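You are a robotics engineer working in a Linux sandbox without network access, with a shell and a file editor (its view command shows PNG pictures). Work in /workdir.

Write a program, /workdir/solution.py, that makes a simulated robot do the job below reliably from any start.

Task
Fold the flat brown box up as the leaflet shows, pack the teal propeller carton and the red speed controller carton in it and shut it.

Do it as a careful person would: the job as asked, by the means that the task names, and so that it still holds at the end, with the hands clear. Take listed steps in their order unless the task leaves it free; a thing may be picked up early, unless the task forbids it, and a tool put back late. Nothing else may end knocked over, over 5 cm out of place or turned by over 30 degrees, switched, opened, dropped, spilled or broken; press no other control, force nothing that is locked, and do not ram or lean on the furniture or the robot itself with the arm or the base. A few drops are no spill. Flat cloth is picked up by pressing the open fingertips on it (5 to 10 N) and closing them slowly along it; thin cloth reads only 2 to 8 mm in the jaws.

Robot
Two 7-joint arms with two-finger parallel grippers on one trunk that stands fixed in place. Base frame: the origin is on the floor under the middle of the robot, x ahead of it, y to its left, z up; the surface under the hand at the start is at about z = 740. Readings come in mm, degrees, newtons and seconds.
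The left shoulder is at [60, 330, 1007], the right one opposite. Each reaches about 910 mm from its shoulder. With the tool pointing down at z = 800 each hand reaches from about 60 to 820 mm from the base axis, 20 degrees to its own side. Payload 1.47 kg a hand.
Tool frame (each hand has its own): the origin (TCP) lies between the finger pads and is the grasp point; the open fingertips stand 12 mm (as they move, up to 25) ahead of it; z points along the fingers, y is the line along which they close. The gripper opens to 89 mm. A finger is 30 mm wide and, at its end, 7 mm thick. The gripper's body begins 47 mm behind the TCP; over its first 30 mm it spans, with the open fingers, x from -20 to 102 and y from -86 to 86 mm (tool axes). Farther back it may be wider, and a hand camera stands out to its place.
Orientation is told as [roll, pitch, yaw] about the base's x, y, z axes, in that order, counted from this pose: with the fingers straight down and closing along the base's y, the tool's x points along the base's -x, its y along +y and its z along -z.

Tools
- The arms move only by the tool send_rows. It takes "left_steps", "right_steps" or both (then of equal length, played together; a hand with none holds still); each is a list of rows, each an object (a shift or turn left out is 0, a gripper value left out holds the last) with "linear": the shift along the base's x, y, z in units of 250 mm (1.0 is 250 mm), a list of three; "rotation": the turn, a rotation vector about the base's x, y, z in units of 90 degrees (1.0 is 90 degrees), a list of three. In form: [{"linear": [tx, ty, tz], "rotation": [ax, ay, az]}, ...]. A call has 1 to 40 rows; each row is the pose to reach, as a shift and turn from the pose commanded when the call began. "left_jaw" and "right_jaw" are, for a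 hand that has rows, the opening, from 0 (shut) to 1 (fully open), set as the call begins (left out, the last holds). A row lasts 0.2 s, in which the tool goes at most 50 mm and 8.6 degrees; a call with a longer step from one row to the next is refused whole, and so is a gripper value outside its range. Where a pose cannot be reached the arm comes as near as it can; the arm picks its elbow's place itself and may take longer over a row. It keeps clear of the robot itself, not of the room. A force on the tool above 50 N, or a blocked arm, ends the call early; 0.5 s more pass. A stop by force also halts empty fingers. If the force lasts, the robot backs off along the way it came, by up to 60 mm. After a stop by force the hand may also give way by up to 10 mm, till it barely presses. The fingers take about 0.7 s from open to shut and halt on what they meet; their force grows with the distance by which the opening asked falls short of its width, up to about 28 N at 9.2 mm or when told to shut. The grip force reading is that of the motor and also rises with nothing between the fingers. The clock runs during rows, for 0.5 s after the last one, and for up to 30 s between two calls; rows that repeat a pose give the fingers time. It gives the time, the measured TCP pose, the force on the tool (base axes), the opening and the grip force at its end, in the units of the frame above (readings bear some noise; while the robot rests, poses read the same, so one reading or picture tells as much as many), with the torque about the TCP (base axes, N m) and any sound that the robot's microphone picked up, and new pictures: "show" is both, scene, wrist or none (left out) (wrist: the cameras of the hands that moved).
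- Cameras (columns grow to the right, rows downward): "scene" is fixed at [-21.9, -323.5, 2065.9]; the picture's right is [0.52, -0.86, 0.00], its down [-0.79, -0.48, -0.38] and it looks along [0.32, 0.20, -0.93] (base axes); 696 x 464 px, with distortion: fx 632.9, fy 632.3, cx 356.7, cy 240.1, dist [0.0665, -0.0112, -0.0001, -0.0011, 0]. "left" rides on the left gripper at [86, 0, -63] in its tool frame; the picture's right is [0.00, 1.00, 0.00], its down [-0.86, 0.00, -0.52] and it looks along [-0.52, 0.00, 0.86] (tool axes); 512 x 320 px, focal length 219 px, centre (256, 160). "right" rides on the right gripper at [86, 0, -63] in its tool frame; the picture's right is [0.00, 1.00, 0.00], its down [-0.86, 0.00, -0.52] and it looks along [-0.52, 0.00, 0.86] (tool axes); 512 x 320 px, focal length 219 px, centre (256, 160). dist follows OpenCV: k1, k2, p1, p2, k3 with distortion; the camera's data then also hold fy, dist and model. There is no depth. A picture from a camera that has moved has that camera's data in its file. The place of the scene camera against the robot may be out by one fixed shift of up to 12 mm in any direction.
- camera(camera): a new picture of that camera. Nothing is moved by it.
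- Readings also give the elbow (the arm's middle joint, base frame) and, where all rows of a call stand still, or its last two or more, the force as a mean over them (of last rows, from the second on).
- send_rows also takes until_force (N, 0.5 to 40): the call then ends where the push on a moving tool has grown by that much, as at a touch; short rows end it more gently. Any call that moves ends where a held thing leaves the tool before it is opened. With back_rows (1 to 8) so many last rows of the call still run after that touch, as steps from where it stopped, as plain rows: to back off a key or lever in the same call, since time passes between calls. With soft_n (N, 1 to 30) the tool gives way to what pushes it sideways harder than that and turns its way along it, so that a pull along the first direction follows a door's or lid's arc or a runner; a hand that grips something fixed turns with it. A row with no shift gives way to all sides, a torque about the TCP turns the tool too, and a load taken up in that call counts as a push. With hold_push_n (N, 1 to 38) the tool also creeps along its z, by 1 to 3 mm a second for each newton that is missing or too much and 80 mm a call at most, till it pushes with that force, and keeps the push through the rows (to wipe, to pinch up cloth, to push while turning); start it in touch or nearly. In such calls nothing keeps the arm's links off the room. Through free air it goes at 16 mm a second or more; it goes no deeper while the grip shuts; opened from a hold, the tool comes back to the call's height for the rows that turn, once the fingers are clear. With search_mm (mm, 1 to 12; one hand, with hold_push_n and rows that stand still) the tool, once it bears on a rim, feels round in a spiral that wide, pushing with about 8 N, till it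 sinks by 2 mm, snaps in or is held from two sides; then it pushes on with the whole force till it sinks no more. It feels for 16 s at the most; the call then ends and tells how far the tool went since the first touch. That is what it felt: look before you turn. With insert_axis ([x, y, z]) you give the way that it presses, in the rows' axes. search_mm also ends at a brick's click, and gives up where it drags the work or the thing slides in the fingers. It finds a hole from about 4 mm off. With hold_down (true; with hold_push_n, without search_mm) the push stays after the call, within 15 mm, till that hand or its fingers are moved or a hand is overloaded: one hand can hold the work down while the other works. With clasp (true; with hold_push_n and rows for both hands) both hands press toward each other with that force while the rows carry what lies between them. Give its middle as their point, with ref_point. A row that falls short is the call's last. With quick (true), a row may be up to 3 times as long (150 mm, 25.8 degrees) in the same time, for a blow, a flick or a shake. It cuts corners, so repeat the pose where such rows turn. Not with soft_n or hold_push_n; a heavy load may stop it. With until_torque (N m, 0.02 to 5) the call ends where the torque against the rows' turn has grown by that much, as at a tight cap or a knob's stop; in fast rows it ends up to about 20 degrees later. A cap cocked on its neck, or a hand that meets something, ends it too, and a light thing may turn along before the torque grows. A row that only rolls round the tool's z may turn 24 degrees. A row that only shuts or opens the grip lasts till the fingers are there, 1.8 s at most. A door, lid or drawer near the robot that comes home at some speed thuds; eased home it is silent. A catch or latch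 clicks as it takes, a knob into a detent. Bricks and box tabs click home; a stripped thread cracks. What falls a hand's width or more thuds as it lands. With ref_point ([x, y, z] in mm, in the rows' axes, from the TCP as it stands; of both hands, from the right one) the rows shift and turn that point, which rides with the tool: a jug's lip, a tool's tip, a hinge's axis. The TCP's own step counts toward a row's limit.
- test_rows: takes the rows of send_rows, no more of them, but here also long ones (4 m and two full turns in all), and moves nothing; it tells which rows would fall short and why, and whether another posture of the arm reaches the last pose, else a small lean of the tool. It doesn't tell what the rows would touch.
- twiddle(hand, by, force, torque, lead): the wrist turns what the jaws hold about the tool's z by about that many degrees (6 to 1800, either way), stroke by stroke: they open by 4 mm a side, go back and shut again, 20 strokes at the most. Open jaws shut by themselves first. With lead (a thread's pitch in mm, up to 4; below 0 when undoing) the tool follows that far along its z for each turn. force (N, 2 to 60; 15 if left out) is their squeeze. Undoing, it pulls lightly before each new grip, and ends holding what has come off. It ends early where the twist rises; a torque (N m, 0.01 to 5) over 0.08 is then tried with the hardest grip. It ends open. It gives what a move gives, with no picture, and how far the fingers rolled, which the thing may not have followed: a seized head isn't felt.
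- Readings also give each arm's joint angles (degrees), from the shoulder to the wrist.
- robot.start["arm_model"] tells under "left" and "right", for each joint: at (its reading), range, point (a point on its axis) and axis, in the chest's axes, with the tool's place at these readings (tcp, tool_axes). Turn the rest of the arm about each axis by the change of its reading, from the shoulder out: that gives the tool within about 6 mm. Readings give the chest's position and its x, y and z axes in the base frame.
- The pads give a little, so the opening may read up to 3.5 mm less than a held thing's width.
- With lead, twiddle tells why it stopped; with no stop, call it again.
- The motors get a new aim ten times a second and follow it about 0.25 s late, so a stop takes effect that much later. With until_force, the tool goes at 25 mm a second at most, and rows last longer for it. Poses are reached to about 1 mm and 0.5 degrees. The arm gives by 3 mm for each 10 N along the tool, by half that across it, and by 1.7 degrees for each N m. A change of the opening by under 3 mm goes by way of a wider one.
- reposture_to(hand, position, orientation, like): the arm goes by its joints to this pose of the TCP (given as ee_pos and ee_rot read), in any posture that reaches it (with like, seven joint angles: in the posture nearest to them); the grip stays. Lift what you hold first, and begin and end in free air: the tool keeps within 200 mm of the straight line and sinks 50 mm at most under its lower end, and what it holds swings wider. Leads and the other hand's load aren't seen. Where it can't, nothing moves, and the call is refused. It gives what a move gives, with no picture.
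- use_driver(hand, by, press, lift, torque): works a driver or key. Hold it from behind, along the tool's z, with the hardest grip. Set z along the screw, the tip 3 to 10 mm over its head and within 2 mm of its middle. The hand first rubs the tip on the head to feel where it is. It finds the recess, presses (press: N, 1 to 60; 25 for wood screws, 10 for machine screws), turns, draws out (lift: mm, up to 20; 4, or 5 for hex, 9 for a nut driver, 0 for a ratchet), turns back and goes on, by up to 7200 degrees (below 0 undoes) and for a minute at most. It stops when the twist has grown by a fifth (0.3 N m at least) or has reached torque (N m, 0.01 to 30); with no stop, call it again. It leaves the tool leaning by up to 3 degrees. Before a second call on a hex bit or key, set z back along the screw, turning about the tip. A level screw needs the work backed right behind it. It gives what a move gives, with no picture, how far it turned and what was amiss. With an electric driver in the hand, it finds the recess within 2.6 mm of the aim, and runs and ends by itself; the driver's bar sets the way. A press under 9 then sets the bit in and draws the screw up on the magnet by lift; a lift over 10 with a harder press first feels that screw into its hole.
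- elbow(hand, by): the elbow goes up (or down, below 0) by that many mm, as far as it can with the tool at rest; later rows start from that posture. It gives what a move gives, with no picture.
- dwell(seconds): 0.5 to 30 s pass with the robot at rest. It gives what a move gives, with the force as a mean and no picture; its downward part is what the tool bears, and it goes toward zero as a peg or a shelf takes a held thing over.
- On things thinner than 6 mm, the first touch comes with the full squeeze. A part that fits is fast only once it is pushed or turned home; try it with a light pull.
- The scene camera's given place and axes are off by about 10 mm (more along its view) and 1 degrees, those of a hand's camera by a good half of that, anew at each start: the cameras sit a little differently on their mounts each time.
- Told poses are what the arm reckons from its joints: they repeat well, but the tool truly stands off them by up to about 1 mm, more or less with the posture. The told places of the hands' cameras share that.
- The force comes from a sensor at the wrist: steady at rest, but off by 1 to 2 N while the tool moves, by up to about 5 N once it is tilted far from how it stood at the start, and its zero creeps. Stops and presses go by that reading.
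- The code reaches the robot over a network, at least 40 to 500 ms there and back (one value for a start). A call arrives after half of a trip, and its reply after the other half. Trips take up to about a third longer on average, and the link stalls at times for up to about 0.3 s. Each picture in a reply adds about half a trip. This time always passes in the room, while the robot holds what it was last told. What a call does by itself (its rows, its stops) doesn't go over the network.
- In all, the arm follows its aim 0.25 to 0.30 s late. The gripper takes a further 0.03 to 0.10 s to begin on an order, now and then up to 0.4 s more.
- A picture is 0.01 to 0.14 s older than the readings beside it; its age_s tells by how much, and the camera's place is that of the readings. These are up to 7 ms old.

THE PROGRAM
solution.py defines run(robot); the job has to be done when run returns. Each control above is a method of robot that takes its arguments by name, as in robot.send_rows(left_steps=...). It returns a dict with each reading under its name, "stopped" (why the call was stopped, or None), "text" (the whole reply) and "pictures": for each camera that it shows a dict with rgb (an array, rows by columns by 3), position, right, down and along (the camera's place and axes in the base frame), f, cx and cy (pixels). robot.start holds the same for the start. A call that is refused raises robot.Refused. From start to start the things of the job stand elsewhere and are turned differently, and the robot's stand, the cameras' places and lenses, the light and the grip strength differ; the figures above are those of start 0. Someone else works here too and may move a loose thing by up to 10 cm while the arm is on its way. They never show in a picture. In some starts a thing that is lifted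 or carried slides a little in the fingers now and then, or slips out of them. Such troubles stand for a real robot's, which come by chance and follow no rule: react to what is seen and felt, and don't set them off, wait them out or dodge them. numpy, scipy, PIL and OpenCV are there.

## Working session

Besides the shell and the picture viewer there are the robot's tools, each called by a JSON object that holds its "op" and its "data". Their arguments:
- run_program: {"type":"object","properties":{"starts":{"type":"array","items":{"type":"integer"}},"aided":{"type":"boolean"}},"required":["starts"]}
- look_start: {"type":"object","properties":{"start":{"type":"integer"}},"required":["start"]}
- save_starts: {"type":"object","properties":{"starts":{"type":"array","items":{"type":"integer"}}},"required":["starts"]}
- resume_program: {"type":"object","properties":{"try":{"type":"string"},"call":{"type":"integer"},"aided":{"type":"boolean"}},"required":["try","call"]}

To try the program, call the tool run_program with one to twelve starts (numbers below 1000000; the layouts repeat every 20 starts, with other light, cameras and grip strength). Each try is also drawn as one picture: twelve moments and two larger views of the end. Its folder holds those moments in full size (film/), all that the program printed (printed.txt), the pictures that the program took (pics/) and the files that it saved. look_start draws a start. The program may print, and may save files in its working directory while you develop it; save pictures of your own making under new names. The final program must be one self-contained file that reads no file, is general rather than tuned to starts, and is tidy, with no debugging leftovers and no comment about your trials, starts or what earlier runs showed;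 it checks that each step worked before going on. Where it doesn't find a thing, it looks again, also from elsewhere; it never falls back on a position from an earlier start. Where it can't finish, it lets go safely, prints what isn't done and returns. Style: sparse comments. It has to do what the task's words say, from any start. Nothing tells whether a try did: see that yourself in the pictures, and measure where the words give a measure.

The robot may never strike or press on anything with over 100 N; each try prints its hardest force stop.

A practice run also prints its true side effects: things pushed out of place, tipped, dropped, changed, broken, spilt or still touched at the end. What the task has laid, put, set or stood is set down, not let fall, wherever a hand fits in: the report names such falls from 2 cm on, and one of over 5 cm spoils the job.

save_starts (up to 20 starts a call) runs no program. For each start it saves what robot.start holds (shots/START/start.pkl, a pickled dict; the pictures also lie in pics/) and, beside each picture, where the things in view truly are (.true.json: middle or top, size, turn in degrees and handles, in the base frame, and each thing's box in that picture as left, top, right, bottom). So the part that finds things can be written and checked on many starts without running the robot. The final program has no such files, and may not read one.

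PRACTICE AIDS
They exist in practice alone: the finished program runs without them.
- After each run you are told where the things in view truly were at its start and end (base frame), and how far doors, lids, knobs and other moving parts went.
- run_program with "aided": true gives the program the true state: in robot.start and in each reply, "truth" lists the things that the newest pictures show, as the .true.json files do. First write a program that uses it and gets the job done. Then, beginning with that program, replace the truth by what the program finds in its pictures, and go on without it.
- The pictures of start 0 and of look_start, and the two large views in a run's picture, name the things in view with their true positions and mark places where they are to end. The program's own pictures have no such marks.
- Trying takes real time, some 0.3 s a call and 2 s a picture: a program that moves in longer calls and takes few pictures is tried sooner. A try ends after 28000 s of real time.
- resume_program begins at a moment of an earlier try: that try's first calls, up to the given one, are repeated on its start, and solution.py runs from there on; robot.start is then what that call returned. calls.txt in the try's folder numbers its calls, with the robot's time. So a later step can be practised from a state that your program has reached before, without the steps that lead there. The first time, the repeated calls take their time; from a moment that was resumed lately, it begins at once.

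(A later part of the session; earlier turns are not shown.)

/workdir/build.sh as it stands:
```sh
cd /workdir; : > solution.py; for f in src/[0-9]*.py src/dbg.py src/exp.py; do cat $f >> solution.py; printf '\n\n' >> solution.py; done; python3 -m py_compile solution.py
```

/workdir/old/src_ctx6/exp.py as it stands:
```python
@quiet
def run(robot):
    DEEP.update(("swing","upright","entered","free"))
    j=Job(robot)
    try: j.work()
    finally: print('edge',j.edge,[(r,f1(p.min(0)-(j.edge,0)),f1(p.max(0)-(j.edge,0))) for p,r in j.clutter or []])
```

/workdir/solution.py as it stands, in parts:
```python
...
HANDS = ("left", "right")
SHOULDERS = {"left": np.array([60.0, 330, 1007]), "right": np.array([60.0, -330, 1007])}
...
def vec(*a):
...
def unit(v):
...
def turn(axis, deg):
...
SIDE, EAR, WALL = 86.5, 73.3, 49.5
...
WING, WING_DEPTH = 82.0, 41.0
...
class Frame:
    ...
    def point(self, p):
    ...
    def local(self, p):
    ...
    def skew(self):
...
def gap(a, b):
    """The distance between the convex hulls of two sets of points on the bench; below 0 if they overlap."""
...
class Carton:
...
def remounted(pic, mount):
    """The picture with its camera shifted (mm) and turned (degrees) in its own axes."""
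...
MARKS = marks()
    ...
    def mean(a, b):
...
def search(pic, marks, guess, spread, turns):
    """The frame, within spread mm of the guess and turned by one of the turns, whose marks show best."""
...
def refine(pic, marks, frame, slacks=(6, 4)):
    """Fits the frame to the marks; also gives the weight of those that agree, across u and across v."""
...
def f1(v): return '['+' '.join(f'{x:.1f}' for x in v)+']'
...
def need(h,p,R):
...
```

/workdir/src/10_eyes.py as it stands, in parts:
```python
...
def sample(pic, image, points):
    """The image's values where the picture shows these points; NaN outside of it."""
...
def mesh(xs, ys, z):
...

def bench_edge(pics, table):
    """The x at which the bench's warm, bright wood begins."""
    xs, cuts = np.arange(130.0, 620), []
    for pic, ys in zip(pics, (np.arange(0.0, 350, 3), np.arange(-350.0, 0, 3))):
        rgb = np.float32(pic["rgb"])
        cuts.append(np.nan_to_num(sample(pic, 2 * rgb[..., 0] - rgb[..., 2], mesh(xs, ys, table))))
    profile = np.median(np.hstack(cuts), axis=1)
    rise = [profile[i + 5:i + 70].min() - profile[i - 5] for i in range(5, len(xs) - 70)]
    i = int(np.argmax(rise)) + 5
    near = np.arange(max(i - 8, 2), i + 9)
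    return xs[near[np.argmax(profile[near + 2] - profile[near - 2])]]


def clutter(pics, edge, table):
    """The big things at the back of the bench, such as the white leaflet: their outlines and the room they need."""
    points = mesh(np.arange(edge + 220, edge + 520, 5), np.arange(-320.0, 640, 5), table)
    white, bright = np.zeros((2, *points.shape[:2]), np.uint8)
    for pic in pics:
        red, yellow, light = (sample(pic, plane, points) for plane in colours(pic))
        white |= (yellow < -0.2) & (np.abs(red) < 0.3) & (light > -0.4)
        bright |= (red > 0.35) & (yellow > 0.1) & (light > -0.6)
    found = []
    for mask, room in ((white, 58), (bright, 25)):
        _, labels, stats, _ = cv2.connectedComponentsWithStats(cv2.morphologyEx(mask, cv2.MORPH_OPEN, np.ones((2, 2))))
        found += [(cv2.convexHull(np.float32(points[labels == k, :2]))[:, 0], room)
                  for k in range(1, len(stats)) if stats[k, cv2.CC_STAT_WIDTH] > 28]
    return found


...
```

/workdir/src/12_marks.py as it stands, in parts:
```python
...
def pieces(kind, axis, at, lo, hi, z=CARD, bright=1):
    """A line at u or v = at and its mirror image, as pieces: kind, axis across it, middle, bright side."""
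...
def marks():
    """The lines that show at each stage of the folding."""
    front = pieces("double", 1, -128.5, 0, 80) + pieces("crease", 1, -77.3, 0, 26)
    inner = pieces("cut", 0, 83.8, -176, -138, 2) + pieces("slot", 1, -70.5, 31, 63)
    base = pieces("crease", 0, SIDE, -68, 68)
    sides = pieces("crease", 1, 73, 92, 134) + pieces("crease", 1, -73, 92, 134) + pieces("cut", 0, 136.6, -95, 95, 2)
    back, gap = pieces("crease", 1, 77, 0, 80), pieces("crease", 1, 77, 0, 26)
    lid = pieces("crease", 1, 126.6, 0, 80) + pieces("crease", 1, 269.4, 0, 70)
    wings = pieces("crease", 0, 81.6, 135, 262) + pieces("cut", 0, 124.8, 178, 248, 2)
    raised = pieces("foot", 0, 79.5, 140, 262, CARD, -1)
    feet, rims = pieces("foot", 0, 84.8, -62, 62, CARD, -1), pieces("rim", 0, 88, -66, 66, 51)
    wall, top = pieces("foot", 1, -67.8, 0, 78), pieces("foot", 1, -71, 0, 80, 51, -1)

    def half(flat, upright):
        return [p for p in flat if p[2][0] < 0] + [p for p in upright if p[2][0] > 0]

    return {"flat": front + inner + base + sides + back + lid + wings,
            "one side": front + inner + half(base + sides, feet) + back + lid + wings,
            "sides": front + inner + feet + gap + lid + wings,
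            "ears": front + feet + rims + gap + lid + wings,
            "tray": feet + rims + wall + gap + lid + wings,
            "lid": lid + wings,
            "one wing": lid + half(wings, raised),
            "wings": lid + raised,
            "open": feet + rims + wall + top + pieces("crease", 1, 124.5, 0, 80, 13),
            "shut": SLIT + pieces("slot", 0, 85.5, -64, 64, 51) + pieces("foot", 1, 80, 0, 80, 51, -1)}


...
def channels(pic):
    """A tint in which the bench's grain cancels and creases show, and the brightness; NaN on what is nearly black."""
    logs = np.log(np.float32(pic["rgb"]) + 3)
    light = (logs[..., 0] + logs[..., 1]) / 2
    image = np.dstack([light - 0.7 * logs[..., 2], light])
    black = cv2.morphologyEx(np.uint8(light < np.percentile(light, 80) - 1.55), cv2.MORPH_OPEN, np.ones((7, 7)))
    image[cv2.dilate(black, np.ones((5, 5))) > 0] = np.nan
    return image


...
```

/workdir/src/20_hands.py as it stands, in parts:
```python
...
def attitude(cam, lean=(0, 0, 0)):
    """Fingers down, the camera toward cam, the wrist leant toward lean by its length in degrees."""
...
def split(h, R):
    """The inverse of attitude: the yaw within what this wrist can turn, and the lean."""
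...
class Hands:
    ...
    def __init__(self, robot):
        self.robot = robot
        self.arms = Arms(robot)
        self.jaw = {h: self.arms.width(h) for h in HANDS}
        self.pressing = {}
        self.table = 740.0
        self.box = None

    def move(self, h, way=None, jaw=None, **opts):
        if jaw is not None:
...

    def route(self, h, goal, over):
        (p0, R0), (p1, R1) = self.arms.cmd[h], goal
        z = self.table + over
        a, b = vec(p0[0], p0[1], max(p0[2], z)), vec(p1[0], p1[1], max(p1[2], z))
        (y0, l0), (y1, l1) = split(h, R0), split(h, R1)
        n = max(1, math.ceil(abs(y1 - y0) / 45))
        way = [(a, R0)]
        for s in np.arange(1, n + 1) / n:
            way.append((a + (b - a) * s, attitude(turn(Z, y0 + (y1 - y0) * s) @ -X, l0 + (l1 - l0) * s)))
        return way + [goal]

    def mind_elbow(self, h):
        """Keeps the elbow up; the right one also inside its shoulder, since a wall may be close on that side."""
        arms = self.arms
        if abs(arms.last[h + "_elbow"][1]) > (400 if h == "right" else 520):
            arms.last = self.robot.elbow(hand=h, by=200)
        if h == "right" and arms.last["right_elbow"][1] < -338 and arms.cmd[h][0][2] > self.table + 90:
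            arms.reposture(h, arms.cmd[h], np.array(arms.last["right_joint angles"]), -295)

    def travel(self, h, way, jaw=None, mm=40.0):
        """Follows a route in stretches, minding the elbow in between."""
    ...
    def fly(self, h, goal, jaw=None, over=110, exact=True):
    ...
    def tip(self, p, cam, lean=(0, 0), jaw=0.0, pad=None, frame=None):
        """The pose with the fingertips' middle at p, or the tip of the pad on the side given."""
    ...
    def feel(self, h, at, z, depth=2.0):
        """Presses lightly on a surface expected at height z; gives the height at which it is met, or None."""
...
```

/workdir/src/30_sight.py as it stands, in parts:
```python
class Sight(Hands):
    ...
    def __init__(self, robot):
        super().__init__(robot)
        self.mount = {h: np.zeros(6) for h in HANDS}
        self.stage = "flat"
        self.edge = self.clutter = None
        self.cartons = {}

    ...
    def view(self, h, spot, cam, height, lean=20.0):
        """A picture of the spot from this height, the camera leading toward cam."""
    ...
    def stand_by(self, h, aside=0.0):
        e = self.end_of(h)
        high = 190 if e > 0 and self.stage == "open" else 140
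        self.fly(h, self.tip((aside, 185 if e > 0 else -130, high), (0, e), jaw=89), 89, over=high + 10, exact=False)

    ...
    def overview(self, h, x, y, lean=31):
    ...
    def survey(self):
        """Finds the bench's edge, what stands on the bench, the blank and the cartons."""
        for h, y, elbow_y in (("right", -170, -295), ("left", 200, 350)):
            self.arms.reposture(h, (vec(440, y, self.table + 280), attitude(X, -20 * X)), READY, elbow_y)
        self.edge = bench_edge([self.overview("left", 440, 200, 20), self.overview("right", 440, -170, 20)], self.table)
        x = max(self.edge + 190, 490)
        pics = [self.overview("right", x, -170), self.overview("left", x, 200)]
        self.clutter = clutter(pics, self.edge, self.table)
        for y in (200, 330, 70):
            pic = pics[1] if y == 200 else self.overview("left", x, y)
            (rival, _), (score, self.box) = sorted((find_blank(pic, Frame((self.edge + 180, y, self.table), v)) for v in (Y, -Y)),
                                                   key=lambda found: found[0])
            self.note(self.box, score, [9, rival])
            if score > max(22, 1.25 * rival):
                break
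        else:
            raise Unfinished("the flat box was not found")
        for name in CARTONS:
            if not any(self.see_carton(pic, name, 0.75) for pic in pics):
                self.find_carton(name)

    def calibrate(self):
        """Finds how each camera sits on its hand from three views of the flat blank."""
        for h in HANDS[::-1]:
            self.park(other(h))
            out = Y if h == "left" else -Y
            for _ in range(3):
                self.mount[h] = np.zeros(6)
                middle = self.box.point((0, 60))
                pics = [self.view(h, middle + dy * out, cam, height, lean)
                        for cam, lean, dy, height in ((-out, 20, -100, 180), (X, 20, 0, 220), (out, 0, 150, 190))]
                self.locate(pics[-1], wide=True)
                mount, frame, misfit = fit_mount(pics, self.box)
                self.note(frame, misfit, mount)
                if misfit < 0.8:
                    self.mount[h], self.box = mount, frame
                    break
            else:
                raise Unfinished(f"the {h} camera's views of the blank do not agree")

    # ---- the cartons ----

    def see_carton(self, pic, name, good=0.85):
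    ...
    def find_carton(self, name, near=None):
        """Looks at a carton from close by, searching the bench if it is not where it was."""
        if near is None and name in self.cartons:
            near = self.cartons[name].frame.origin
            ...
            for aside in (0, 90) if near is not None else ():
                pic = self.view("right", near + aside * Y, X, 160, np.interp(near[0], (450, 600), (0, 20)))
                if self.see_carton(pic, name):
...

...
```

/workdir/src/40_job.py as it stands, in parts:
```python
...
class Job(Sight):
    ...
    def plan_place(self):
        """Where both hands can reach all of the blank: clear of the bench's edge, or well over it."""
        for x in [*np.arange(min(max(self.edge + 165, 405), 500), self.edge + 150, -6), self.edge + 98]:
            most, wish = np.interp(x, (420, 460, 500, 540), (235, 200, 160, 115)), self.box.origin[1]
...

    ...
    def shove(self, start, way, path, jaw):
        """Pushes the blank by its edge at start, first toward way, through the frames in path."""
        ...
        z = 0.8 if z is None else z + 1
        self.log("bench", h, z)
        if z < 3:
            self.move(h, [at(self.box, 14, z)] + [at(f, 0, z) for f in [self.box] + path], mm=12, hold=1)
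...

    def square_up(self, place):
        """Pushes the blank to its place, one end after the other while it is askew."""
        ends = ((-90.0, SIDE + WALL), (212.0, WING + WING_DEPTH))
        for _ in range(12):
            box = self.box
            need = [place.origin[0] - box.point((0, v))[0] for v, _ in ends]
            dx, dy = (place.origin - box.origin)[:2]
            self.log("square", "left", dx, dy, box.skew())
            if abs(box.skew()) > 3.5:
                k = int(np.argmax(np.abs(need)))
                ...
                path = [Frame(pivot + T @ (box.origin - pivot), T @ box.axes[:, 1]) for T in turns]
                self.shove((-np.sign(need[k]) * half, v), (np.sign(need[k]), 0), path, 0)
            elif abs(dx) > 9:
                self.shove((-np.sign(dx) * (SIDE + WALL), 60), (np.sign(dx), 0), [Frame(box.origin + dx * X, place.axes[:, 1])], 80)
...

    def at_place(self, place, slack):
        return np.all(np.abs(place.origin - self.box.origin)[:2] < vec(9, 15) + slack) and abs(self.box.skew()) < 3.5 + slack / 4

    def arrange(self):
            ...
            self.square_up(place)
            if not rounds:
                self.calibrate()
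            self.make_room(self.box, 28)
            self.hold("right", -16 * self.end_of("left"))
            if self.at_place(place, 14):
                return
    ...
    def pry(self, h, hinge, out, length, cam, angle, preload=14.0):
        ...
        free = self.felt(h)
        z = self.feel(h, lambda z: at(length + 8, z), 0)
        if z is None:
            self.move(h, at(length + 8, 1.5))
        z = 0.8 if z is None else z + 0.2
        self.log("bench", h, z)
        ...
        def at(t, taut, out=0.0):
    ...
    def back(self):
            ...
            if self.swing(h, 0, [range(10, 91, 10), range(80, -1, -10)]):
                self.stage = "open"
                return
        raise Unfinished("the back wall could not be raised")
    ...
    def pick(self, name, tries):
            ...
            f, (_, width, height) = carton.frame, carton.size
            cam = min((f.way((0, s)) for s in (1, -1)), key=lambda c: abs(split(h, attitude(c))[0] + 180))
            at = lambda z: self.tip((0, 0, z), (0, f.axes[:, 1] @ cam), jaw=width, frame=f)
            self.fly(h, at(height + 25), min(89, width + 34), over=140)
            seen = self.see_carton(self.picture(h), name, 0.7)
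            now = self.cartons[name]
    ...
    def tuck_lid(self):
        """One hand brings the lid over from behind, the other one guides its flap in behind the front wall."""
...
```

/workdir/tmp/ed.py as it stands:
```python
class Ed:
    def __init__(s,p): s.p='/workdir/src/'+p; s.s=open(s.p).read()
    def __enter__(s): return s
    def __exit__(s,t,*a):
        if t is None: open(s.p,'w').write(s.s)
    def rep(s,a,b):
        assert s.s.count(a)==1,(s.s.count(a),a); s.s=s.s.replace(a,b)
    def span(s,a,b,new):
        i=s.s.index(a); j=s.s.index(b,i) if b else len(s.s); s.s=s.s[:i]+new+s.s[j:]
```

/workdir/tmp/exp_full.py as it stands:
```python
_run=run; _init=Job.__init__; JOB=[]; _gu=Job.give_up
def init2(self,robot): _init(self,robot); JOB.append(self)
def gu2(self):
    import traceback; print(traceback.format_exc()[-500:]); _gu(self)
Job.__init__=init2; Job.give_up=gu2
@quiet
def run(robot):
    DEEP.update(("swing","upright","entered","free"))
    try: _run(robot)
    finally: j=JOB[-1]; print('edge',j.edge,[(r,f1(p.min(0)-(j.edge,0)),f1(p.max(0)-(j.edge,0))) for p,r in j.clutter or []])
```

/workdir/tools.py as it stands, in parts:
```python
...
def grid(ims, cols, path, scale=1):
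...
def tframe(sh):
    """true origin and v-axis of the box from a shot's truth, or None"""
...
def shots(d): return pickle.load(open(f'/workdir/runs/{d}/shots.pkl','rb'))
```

{"op": "resume_program", "data": {"try": "056_start34", "call": 56, "aided": true}}

```text
start 34: the program ran to its end; ended at 131 s after 42 calls; force stops 0; side effects: none; picture: runs/057_start34/film.png
truly, at the start (base frame, mm): flat brown box middle [394.0, 178.0, 741.0], turned 24.0 degrees; teal propeller carton middle [321.0, -86.0, 750.0], turned -62.0 degrees; flat brown box inside top [393.0, 180.0, 743.0], turned 24.0 degrees; red speed controller carton middle [534.0, -105.0, 750.0], turned -101.0 degrees; box leaflet middle [686.0, 23.0, 873.0], turned -93.0 degrees; flat brown box inner wall middle [459.0, 35.0, 741.0], turned to -0.0 degrees (shut 90.0, open 0.0); flat brown box back wall middle [352.0, 270.0, 741.0], turned to -0.0 degrees (shut 90.0, open 0.0); flat brown box right side middle [495.0, 224.0, 741.0], turned to -0.0 degrees (shut 90.0, open 0.0); flat brown box wall top middle [447.0, 60.0, 741.0], turned to -0.0 degrees (shut 90.0, open 0.0); flat brown box right back ear middle [454.0, 315.0, 741.0], turned to 0.0 degrees (shut 90.0, open 0.0); flat brown box front wall middle [436.0, 86.0, 741.0], turned to -0.0 degrees (shut 90.0, open 0.0); flat brown box left side middle [293.0, 132.0, 741.0], turned to 0.0 degrees (shut 90.0, open 0.0); flat brown box right front ear middle [537.0, 130.0, 741.0], turned to -0.0 degrees (shut 90.0, open 0.0); flat brown box left back ear middle [251.0, 224.0, 741.0], turned to 0.0 degrees (shut 90.0, open 0.0); flat brown box left front ear middle [335.0, 39.0, 741.0], turned to -0.0 degrees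 (shut 90.0, open 0.0); flat brown box lid middle [313.0, 358.0, 741.0], turned to -0.0 degrees (shut 90.0, open 0.0)
truly, at the end (base frame, mm): flat brown box middle [407.0, 114.0, 741.0], turned 10.0 degrees; teal propeller carton middle [381.0, -294.0, 750.0], turned -62.0 degrees; flat brown box inside top [407.0, 116.0, 743.0], turned 10.0 degrees; red speed controller carton middle [422.0, -175.0, 750.0], turned -101.0 degrees; flat brown box back wall middle [390.0, 214.0, 741.0], turned to 0.0 degrees (shut 90.0, open 0.0); flat brown box right back ear middle [500.0, 232.0, 742.0], turned to 0.1 degrees (shut 90.0, open 0.0); flat brown box right side middle [517.0, 133.0, 742.0], turned to 0.1 degrees (shut 90.0, open 0.0); flat brown box lid middle [374.0, 309.0, 742.0], turned to -0.0 degrees (shut 90.0, open 0.0); flat brown box right lid wing middle [473.0, 329.0, 742.0], turned to 0.1 degrees (shut 90.0, open 0.0); flat brown box left back ear middle [281.0, 195.0, 742.0], turned to 0.1 degrees (shut 90.0, open 0.0); flat brown box inner wall middle [433.0, -40.0, 742.0], turned to -0.0 degrees (shut 90.0, open 0.0); flat brown box left side middle [297.0, 96.0, 742.0], turned to 0.3 degrees (shut 90.0, open 0.0); flat brown box front wall middle [424.0, 15.0, 742.0], turned to 0.0 degrees (shut 90.0, open 0.0); flat brown box right front ear middle [533.0, 32.0, 742.0], turned to 0.0 degrees (shut 90.0, open 0.0); flat brown box wall top middle [428.0, -13.0, 742.0], turned to 0.0 degrees (shut 90.0, open 0.0); flat brown box left lid wing middle [275.0, 295.0, 742.0], turned to 0.2 degrees (shut 90.0, open 0.0)
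truly, parts that move: flat brown box inner wall turns from 90 (shut) to 0 (open) degrees: -0 at the start, -0 to -0 on the way, -0 at the end; flat brown box back wall turns from 90 (shut) to 0 (open) degrees: -0 at the start, -0 to -0 on the way, 0 at the end; flat brown box right side turns from 90 (shut) to 0 (open) degrees: -0 at the start, -0 to 0.1 on the way, 0.1 at the end; flat brown box wall top turns from 90 (shut) to 0 (open) degrees: -0 at the start, -0 to -0 on the way, 0 at the end; flat brown box right back ear turns from 90 (shut) to 0 (open) degrees: 0 at the start, 0 to 0.1 on the way, 0.1 at the end; flat brown box front wall turns from 90 (shut) to 0 (open) degrees: -0 at the start, -0 to 0.1 on the way, 0 at the end; flat brown box left side turns from 90 (shut) to 0 (open) degrees: 0 at the start, 0 to 0.3 on the way, 0.3 at the end; flat brown box right front ear turns from 90 (shut) to 0 (open) degrees: -0 at the start, -0 to -0 on the way, 0 at the end
```

```bash
cd /workdir; cat runs/057_start34/log.txt | cut -c1-130
```

```text
81s touch l 3.3  [-0.2 59.8 3.4] F [-1.3 0.4 4.5]  box [-2.7 1.2] 0 
82s pressed l  [-0.2 59.6 3.4] F [-1.7 0.8 5.4]  box [-2.7 1.2] 0 
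83s drag l 0.1  [-0.7 52.0 2.9] F [0.3 2.1 5.4]  box [-3.5 -2.8] 0 
84s drag l 0.3  [-1.8 35.6 3.0] F [0.1 1.9 5.4]  box [-4.6 -10.0] -2 
85s drag l 0.6  [-4.4 10.8 3.2] F [1.1 1.2 6.1]  box [-6.0 -20.4] -4 
87s drag l 1  [-7.6 -21.9 3.1] F [0.9 2.0 5.9]  box [-6.2 -37.8] -8 
90s up l  [-1.1 61.1 69.8] F [-0.1 0.1 0.1]  box [8.0 46.0] 17 
   see 0 l flat [404.9 143.6 17.3] 32.4 [14.5 15.0] err [-1.1 3.2 0.2]
   see 1 l flat [406.0 144.1 17.4] 32.2 [12.2 12.2] err [-0.1 3.5 0.3]
100s touch l 3.1  [0.8 59.1 3.4] F [-1.4 0.6 4.8]  box [0.0 -3.2] 0 
101s pressed l  [0.8 59.1 3.4] F [-1.5 0.7 4.9]  box [0.0 -3.2] 0 
102s drag l 0.1  [-1.1 60.3 3.4] F [1.3 -1.1 3.1]  box [-1.2 -3.9] 0 
104s drag l 0.3  [-8.7 64.1 3.4] F [1.0 -0.5 3.4]  box [-3.8 -2.0] 0 
105s drag l 0.6  [-19.3 68.3 3.5] F [1.4 -1.5 4.9]  box [-8.6 -0.5] -1 
107s drag l 1  [-33.2 75.8 3.1] F [1.5 -0.5 2.7]  box [-13.3 1.0] -2 
109s up l  [0.8 60.0 71.8] F [0.2 -0.2 0.3]  box [62.3 13.1] 36 
   see 2 l flat [391.2 145.0 15.5] 18.6 [12.1 12.6] err [-0.8 4.3 -0.0]
   see 3 l flat [391.4 145.2 15.6] 32.9 [12.2 12.8] err [-0.6 4.5 0.0]
118s touch l 2.9  [0.2 59.2 3.2] F [-1.7 0.2 5.2]  box [0.4 -4.5] 0 
119s pressed l  [0.5 58.8 3.0] F [-2.8 1.2 10.1]  box [0.4 -4.5] 0 
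120s drag l 0.1  [1.7 54.8 3.0] F [-1.2 3.0 8.6]  box [1.1 -5.8] -1 
122s drag l 0.3  [4.0 44.4 2.9] F [-0.8 3.1 8.5]  box [2.7 -11.4] -2 
123s drag l 0.6  [7.0 29.2 2.9] F [-1.6 3.1 9.5]  box [4.4 -20.2] -4 
124s drag l 1  [10.6 7.5 3.1] F [-1.8 3.4 9.4]  box [6.9 -33.3] -6 
127s up l  [-2.0 60.8 67.3] F [0.2 -0.2 -0.3]  box [8.0 19.0] 10 
   see 4 l flat [405.3 118.0 9.7] 33.6 [13.1 15.5] err [-1.1 4.2 0.1]
   see 5 l flat [405.2 117.9 9.7] 35.5 [12.4 15.2] err [-1.2 4.2 0.1]
{}{}
```

```bash
cd /workdir; cp tmp/exp_full.py src/exp.py; bash build.sh; cat > tmp/t7.py <<'E'
import sys,time,glob,os; sys.path.insert(0,'/workdir')
import tools; from tools import shots
import solution as S
from solution import *
from multiprocessing import Pool
old=S.channels
def new(pic):
    logs = np.log(np.float32(pic["rgb"]) + 3)
    light = (logs[..., 0] + logs[..., 1]) / 2
    image = np.dstack([light - 0.7 * logs[..., 2], light])
    warmth = cv2.blur(logs[..., 0] - logs[..., 2], (5, 5))
    black = (light < np.percentile(light, 80) - 1.3) & (warmth < np.median(warmth[light > np.median(light)]) +OFF)
    image[cv2.dilate(cv2.morphologyEx(np.uint8(black), cv2.MORPH_OPEN, np.ones((7, 7))), np.ones((5, 5))) > 0] = np.nan
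    return image
OFF=0.0
def one(d):
    out=[]
    for i,sh in enumerate(shots(d)):
        t=tframe(sh)
        if sh['stage']=='flat' and not sh['pressing'] or t is None or not sh['mount'].any(): continue
        if np.linalg.norm(t.local(sh['pose'][0])[:2])>230: continue
        pic=remounted(sh['pic'],sh['mount']); mk=MARKS[sh['stage']]; r=[]
        for ch in (old,new):
            S.channels=ch
            sc,f=search(pic,mk,t,16,np.arange(-4.5,5,1.5)); f,sup=refine(pic,mk,f)
            r.append([*sup,*t.local(f.origin)[:2],f.skew()-t.skew()])
        out.append((d,i,sh['stage'],np.array(r)))
    return out
if __name__=='__main__':
    ds=[os.path.basename(p) for p in sorted(glob.glob('runs/*')) if 49<=int(p[5:8])<=56]
    R=sum(Pool(4).map(one,ds),[])
    for st in MARKS:
        A=np.array([r[3] for r in R if r[2]==st])
        if len(A): print(st,len(A),'| '.join(f'sup {f1(A[:,k,:2].mean(0))} min {f1(A[:,k,:2].min(0))} sum {A[:,k,:2].sum(1).min():.1f} maxerr {f1(np.abs(A[:,k,2:]).max(0))}' for k in (0,1)))
    for d,i,st,r in R:
        if r[1,:2].sum()<8.3 or r[1,:2].min()<2.8 or abs(r[1,4])>1.6 : print(d,i,st,f1(r[0]),f1(r[1]))
    ims=[]
    for d,i in (('056_start30',47),('056_start30',30),('056_start24',31),('055_start39',36),('056_start25',30),('055_start37',30)):
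        p=shots(d)[i]['pic']; im=p['rgb'].copy(); im[np.isnan(new(p)[...,0])]=(60,60,160); ims.append(im)
    tools.grid(ims,2,'tmp/a.png')
E
nproc; time python3 tmp/t7.py
```

```text
2multiprocessing.pool.RemoteTraceback: 
"""
Traceback (most recent call last):
  File "/workdir/tmp/t7.py", line 18, in one
    for i,sh in enumerate(shots(d)):
                          ~~~~~^^^
  File "/workdir/tools.py", line 40, in shots
    def shots(d): return pickle.load(open(f'/workdir/runs/{d}/shots.pkl','rb'))
                                     ~~~~^^^^^^^^^^^^^^^^^^^^^^^^^^^^^^^^^^^^^
FileNotFoundError: [Errno 2] No such file or directory: '/workdir/runs/052_start21/shots.pkl'
"""

The above exception was the direct cause of the following exception:

Traceback (most recent call last):
  File "/workdir/tmp/t7.py", line 31, in <module>
    R=sum(Pool(4).map(one,ds),[])
          ~~~~~~~~~~~^^^^^^^^
FileNotFoundError: [Errno 2] No such file or directory: '/workdir/runs/052_start21/shots.pkl'

real	0m23.922s
user	0m43.425s
sys	0m3.299s
```

View /workdir/tmp/a.png

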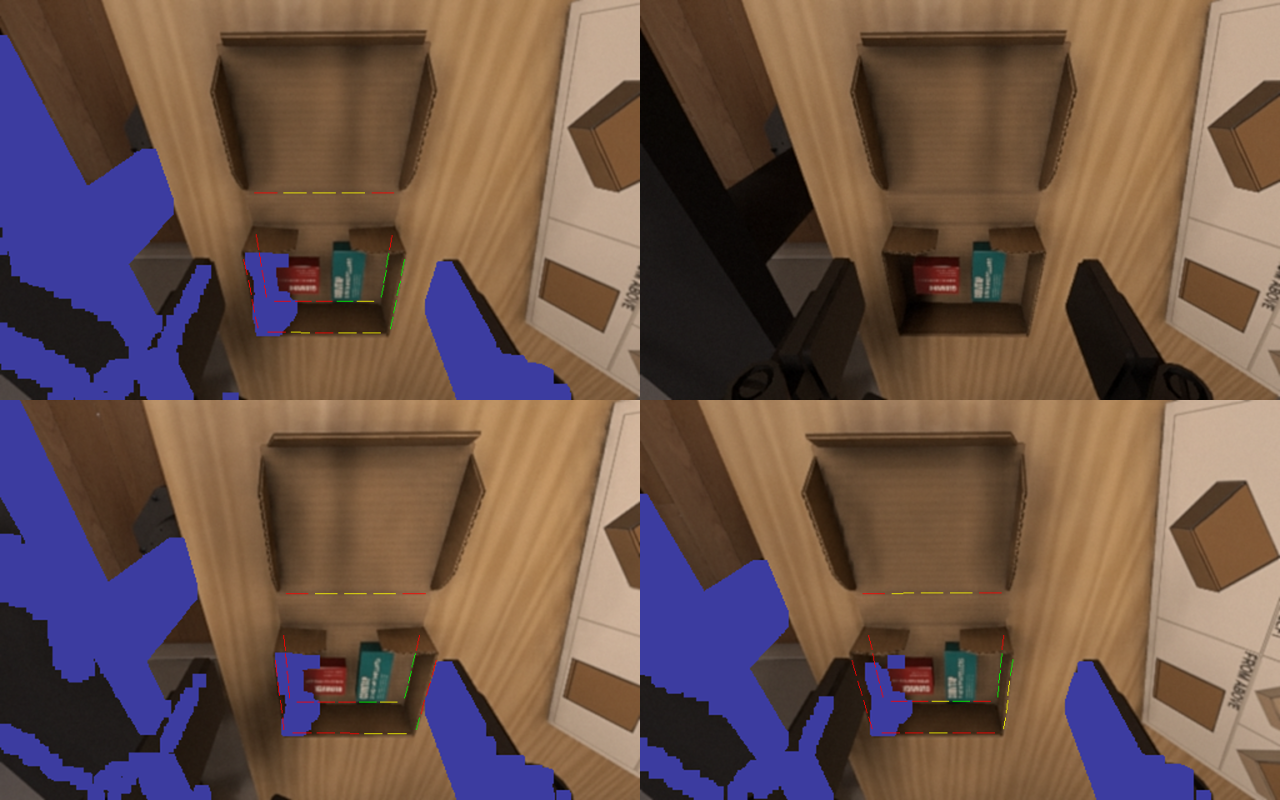

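```bash
cd /workdir; sed -i "s/if 49<=int(p\[5:8\])<=56\]/if 49<=int(p[5:8]) and os.path.exists(p+'\/shots.pkl')]/; s/Pool(4)/Pool(2)/" tmp/t7.py; python3 tmp/t7.py
```

```text
flat 33 sup [15.2 11.6] min [13.2 7.3] sum 21.1 maxerr [2.2 2.1 0.8]| sup [15.2 11.9] min [13.2 7.4] sum 21.1 maxerr [2.1 2.1 0.8]
one side 20 sup [12.9 9.3] min [11.2 6.1] sum 17.8 maxerr [2.6 2.2 0.8]| sup [12.9 9.6] min [11.2 6.0] sum 17.8 maxerr [2.5 2.2 0.8]
sides 96 sup [12.1 9.0] min [7.4 3.9] sum 12.2 maxerr [2.4 2.5 0.8]| sup [12.2 9.3] min [7.3 4.1] sum 12.7 maxerr [2.4 2.6 0.8]
ears 54 sup [9.5 5.5] min [6.2 3.1] sum 10.6 maxerr [2.4 3.9 0.8]| sup [9.5 5.6] min [6.8 3.0] sum 10.6 maxerr [2.4 3.8 0.8]
tray 48 sup [13.4 9.5] min [11.0 7.5] sum 19.4 maxerr [1.9 2.3 0.6]| sup [14.0 11.0] min [12.2 8.6] sum 21.3 maxerr [1.8 2.3 0.6]
lid 32 sup [7.8 5.0] min [6.6 4.2] sum 11.2 maxerr [2.3 4.8 0.7]| sup [7.8 5.0] min [6.6 4.2] sum 11.5 maxerr [2.3 4.8 0.7]
one wing 20 sup [5.4 4.8] min [4.3 4.5] sum 9.1 maxerr [2.8 4.9 0.7]| sup [5.4 4.8] min [4.3 4.5] sum 9.1 maxerr [2.5 4.9 0.7]
wings 15 sup [4.7 4.5] min [3.7 3.6] sum 8.1 maxerr [2.4 4.1 0.5]| sup [4.7 4.5] min [3.7 3.5] sum 8.4 maxerr [2.9 4.1 0.6]
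open 110 sup [4.8 7.1] min [1.8 2.7] sum 5.0 maxerr [11.5 5.0 2.5]| sup [5.6 7.8] min [1.4 2.7] sum 7.1 maxerr [11.4 5.0 1.5]
shut 16 sup [4.6 6.4] min [3.5 5.0] sum 8.5 maxerr [2.0 2.5 0.4]| sup [4.6 6.4] min [3.5 5.0] sum 8.5 maxerr [2.0 2.5 0.4]
050_start26 36 open [5.0 4.8 1.9 3.7 -0.1] [4.7 3.1 2.8 2.6 -1.5]
054_start46 33 open [5.6 4.9 -0.9 5.0 0.1] [5.3 2.7 -0.5 1.8 -1.0]
056_start20 42 open [2.4 7.5 -11.4 -0.7 -0.2] [2.4 7.8 -11.4 -0.8 -0.3]
056_start20 43 open [2.3 7.6 -11.5 -0.6 -0.1] [2.3 7.8 -11.4 -0.7 -0.2]
056_start20 47 open [2.4 7.3 -11.3 -1.1 -0.5] [1.4 8.0 -1.4 -0.7 -0.1]
056_start30 49 open [1.8 3.6 1.6 1.2 -2.5] [3.3 3.8 -0.2 -3.3 0.3]
```

View /workdir/tmp/a.png

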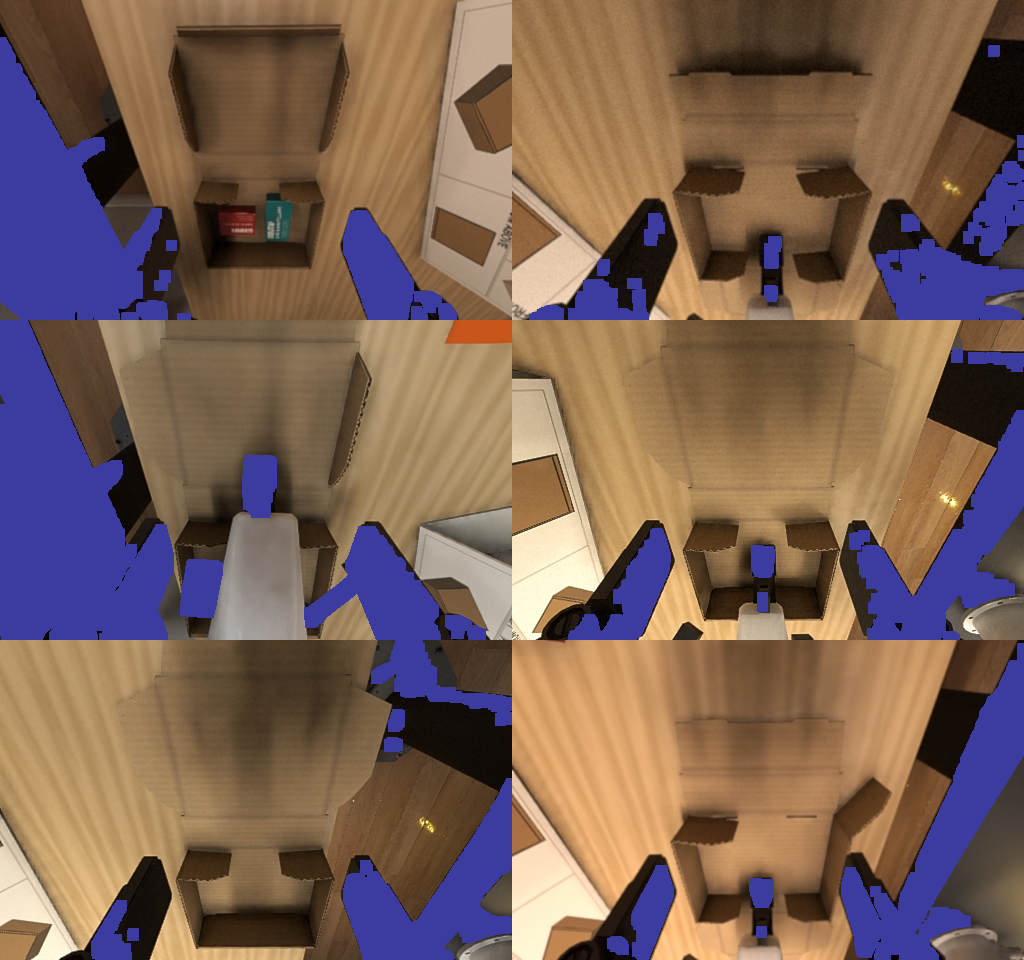

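```bash
cd /workdir; cat > tmp/e1.py <<'E'
import sys; sys.path.insert(0,'/workdir/tmp')
from ed import Ed
with Ed('10_eyes.py') as e:
    e.span('def bench_edge','def clutter','''def bench_edge(pics, table):
    """The x at which the bench begins: the last sharp rise in brightness, after the robot's stand and the floor."""
    xs, cuts = np.arange(150.0, 500), []
    for pic, ys in zip(pics, (np.arange(60.0, 320, 3), np.arange(-290.0, -30, 3))):
        cuts.append(np.nan_to_num(sample(pic, np.log(np.float32(pic["rgb"][..., 1]) + 20), mesh(xs, ys, table))))
    profile = np.percentile(np.hstack(cuts), 30, axis=1)
    rise = profile[16:] - profile[:-16]
    last = np.flatnonzero(rise >= min(0.45, rise.max()))[-1]
    near = np.arange(max(last - 10, 0), last + 14)
    return float(np.average(xs[near] + 0.5, weights=np.diff(profile)[near].clip(0) ** 2 + 1e-9))


''')
with Ed('12_marks.py') as e:
    e.span('''    black = cv2.morph''','''    return image''','''    warmth = cv2.blur(logs[..., 0] - logs[..., 2], (5, 5))
    black = (light < np.percentile(light, 80) - 1.3) & (warmth < np.median(warmth[light > np.median(light)]) + 0.1)
    image[cv2.dilate(cv2.morphologyEx(np.uint8(black), cv2.MORPH_OPEN, np.ones((7, 7))), np.ones((5, 5))) > 0] = np.nan
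''')
    e.rep("NaN on what is nearly black","NaN on the black hands")
    e.rep('''            "open": feet + rims + wall + top + pieces("crease", 1, 124.5, 0, 80, 13),
''','''            "open": opened,
            "packed": opened,
''')
    e.rep('''
    def half(flat''','''    opened = feet + rims + wall + top + pieces("crease", 1, 124.5, 0, 80, 13)

    def half(flat''')
with Ed('20_hands.py') as e:
    e.rep('''        self.box = None
''','''        self.box = None
        self.deepest = 1000.0
''')
    e.span('''    def route''','''    def mind_elbow''','''    def route(self, h, goal, over):
        """Up, across and down; from or to a place deep on the bench it goes round in front of the leaflet."""
        (p0, R0), (p1, R1) = self.arms.cmd[h], goal
        z = self.table + over
        a, b = vec(p0[0], p0[1], max(p0[2], z)), vec(p1[0], p1[1], max(p1[2], z))
        way, end = [(a, R0)], [goal]
        if abs(a[1] - b[1]) > 120 and not self.pressing:
            if a[0] > self.deepest:
                a = vec(self.deepest, *a[1:])
                way.append((a, R0))
            if b[0] > self.deepest:
                end.insert(0, (b, R1))
                b = vec(self.deepest, *b[1:])
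        (y0, l0), (y1, l1) = split(h, R0), split(h, R1)
        n = max(1, math.ceil(abs(y1 - y0) / 45))
        for s in np.arange(1, n + 1) / n:
            way.append((a + (b - a) * s, attitude(turn(Z, y0 + (y1 - y0) * s) @ -X, l0 + (l1 - l0) * s)))
        return way + end

''')
with Ed('30_sight.py') as e:
    e.rep("self.edge = self.clutter = None","self.edge = self.edge_pics = self.clutter = None")
    e.rep('''        high = 190 if e > 0 and self.stage == "open" else 140
        self.fly(h, self.tip((aside, 185 if e > 0 else -130, high), (0, e), jaw=89), 89, over=high + 10, exact=False)''',
'''        v, high = {"open": (185, 190), "packed": (120, 170)}.get(self.stage, (185, 140)) if e > 0 else (-130, 140)
        self.fly(h, self.tip((aside, v, high), (0, e), jaw=89), 89, over=high + 10, exact=False)''')
    e.rep('''        self.edge = bench_edge([self.overview("left", 440, 200, 20), self.overview("right", 440, -170, 20)], self.table)
''','''        self.edge_pics = [self.overview("left", 440, 200, 20), self.overview("right", 440, -170, 20)]
        self.edge = bench_edge(self.edge_pics, self.table)
''')
    e.rep('''        self.clutter = clutter(pics, self.edge, self.table)
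''','''        self.clutter = clutter(pics, self.edge, self.table)
        self.deepest = min([points[:, 0].min() for points, room in self.clutter if room > 50], default=self.edge + 360) - 60
''')
    e.rep('''views of the blank do not agree")
''','''views of the blank do not agree")
        self.log("edge", "left", self.edge)
        self.edge = bench_edge([remounted(pic, self.mount[h]) for pic, h in zip(self.edge_pics, HANDS)], self.table)
''')
    e.rep('''self.view("right", near + aside * Y, X,''','''self.view("right", near + aside * unit((420, -150, 0) - near * (1, 1, 0)), X,''')
with Ed('40_job.py') as e:
    e.rep("self.edge + 150, -6), self.edge + 98]","self.edge + 154, -5), self.edge + 92]")
    e.rep('''        ends = ((-90.0, SIDE + WALL), (212.0, WING + WING_DEPTH))
''','''        ends = ((-90.0, SIDE + WALL), (212.0, WING + WING_DEPTH))
        others = (((-155.0, 83.0), (0.0, SIDE + WALL)), ((288.0, 74.0), (100.0, SIDE + WALL)))

        def elbow_room(spot):
            return min(250, np.linalg.norm((box.point((80 - spot[1], spot[0])) - SHOULDERS["left"])[:2]))

''')
    e.rep('''                self.shove((-np.sign(need[k]) * half, v)''','''                if need[k] > 0:
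                    v, half = max((ends[k], *others[k]), key=elbow_room)
                self.shove((-np.sign(need[k]) * half, v)''')
    e.rep("elif abs(dx) > 9:","elif abs(dx) > 9 or self.on_brink():")
    e.rep('''    def at_place(self, place, slack):
        return np.all(np.abs(place.origin - self.box.origin)[:2] < vec(9, 15) + slack) and abs(self.box.skew()) < 3.5 + slack / 4
''','''    def on_brink(self):
        """Tells whether the near flaps end so close to the bench's edge that a finger would catch on it."""
        return 105 < self.box.origin[0] - self.edge < 148

    def at_place(self, place, slack):
        near = np.all(np.abs(place.origin - self.box.origin)[:2] < vec(9, 15) + slack)
        return near and abs(self.box.skew()) < 3.5 + slack / 4 and not self.on_brink()
''')
    e.rep('''            if not rounds:
                self.calibrate()
''','''            if not rounds:
                self.calibrate()
                if self.on_brink():
                    continue
''')
    e.span('''        z = self.feel(h, lambda z: at(length + 8, z), 0)''','''        self.log("bench", h, z)
        r, push''','''        z = self.feel(h, lambda z: at(length + 8, z), 0)
        z = self.feel(h, lambda z: at(length + 8, z), 0, 4) if z is None else z
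        z = -1.2 if z is None else max(z + 0.2, -1.2)
''')
    e.rep('''            cam = min((f.way((0, s)) for s in (1, -1)), key=lambda c: abs(split(h, attitude(c))[0] + 180))
''','''            cam = min((f.way((0, s)) for s in (1, -1)), key=lambda c: abs(split(h, attitude(c))[0] + 180))
            if any(room > 50 and gap((f.origin + 102 * cam)[None], points) < 10 for points, room in self.clutter):
                cam = -cam
''')
    e.rep('''            self.stage = "open"
            self.tuck_lid()''','''            self.stage = "packed"
            self.tuck_lid()''')
E
python3 tmp/e1.py; bash build.sh; cat > tmp/t6.py <<'E'
import sys,glob; sys.path.insert(0,'/workdir'); sys.path.insert(0,'/workdir/tmp')
from solution import *
from tools import shots
for d in sorted(glob.glob('runs/05[4-6]*')):
    S=shots(d[5:]); m={sh['hand']:sh['mount'] for sh in S}
    print(d[5:],round(bench_edge([s['pic'] for s in S[:2]],740),1),round(bench_edge([remounted(s['pic'],m[s['hand']]) for s in S[:2]],740),1))
E
python3 tmp/t6.py; python3 -c "
import sys; sys.path.insert(0,'/workdir')
from solution import *
print(gap(np.array([[5.,5,740]]),np.float32([[0,0],[20,0],[20,20],[0,20]])),gap(np.array([[-5.,5,740]]),np.float32([[0,0],[20,0],[20,20],[0,20]])))"
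```

```text
054_start30 324.9 324.9
054_start32 222.9 218.0
054_start33 330.8 320.1
054_start46 369.9 370.3
055_start30 325.0 325.0
055_start34 226.4 226.4
055_start36 311.5 320.5
055_start37 267.3 267.8
055_start38 321.7 320.2
055_start39 326.3 319.5
056_start20 215.1 213.8
056_start23 376.7 370.3
056_start24 262.5 268.2
056_start25 417.7 420.2
056_start30 324.9 318.0
056_start34 226.6 226.6
-5.0 5.0
```

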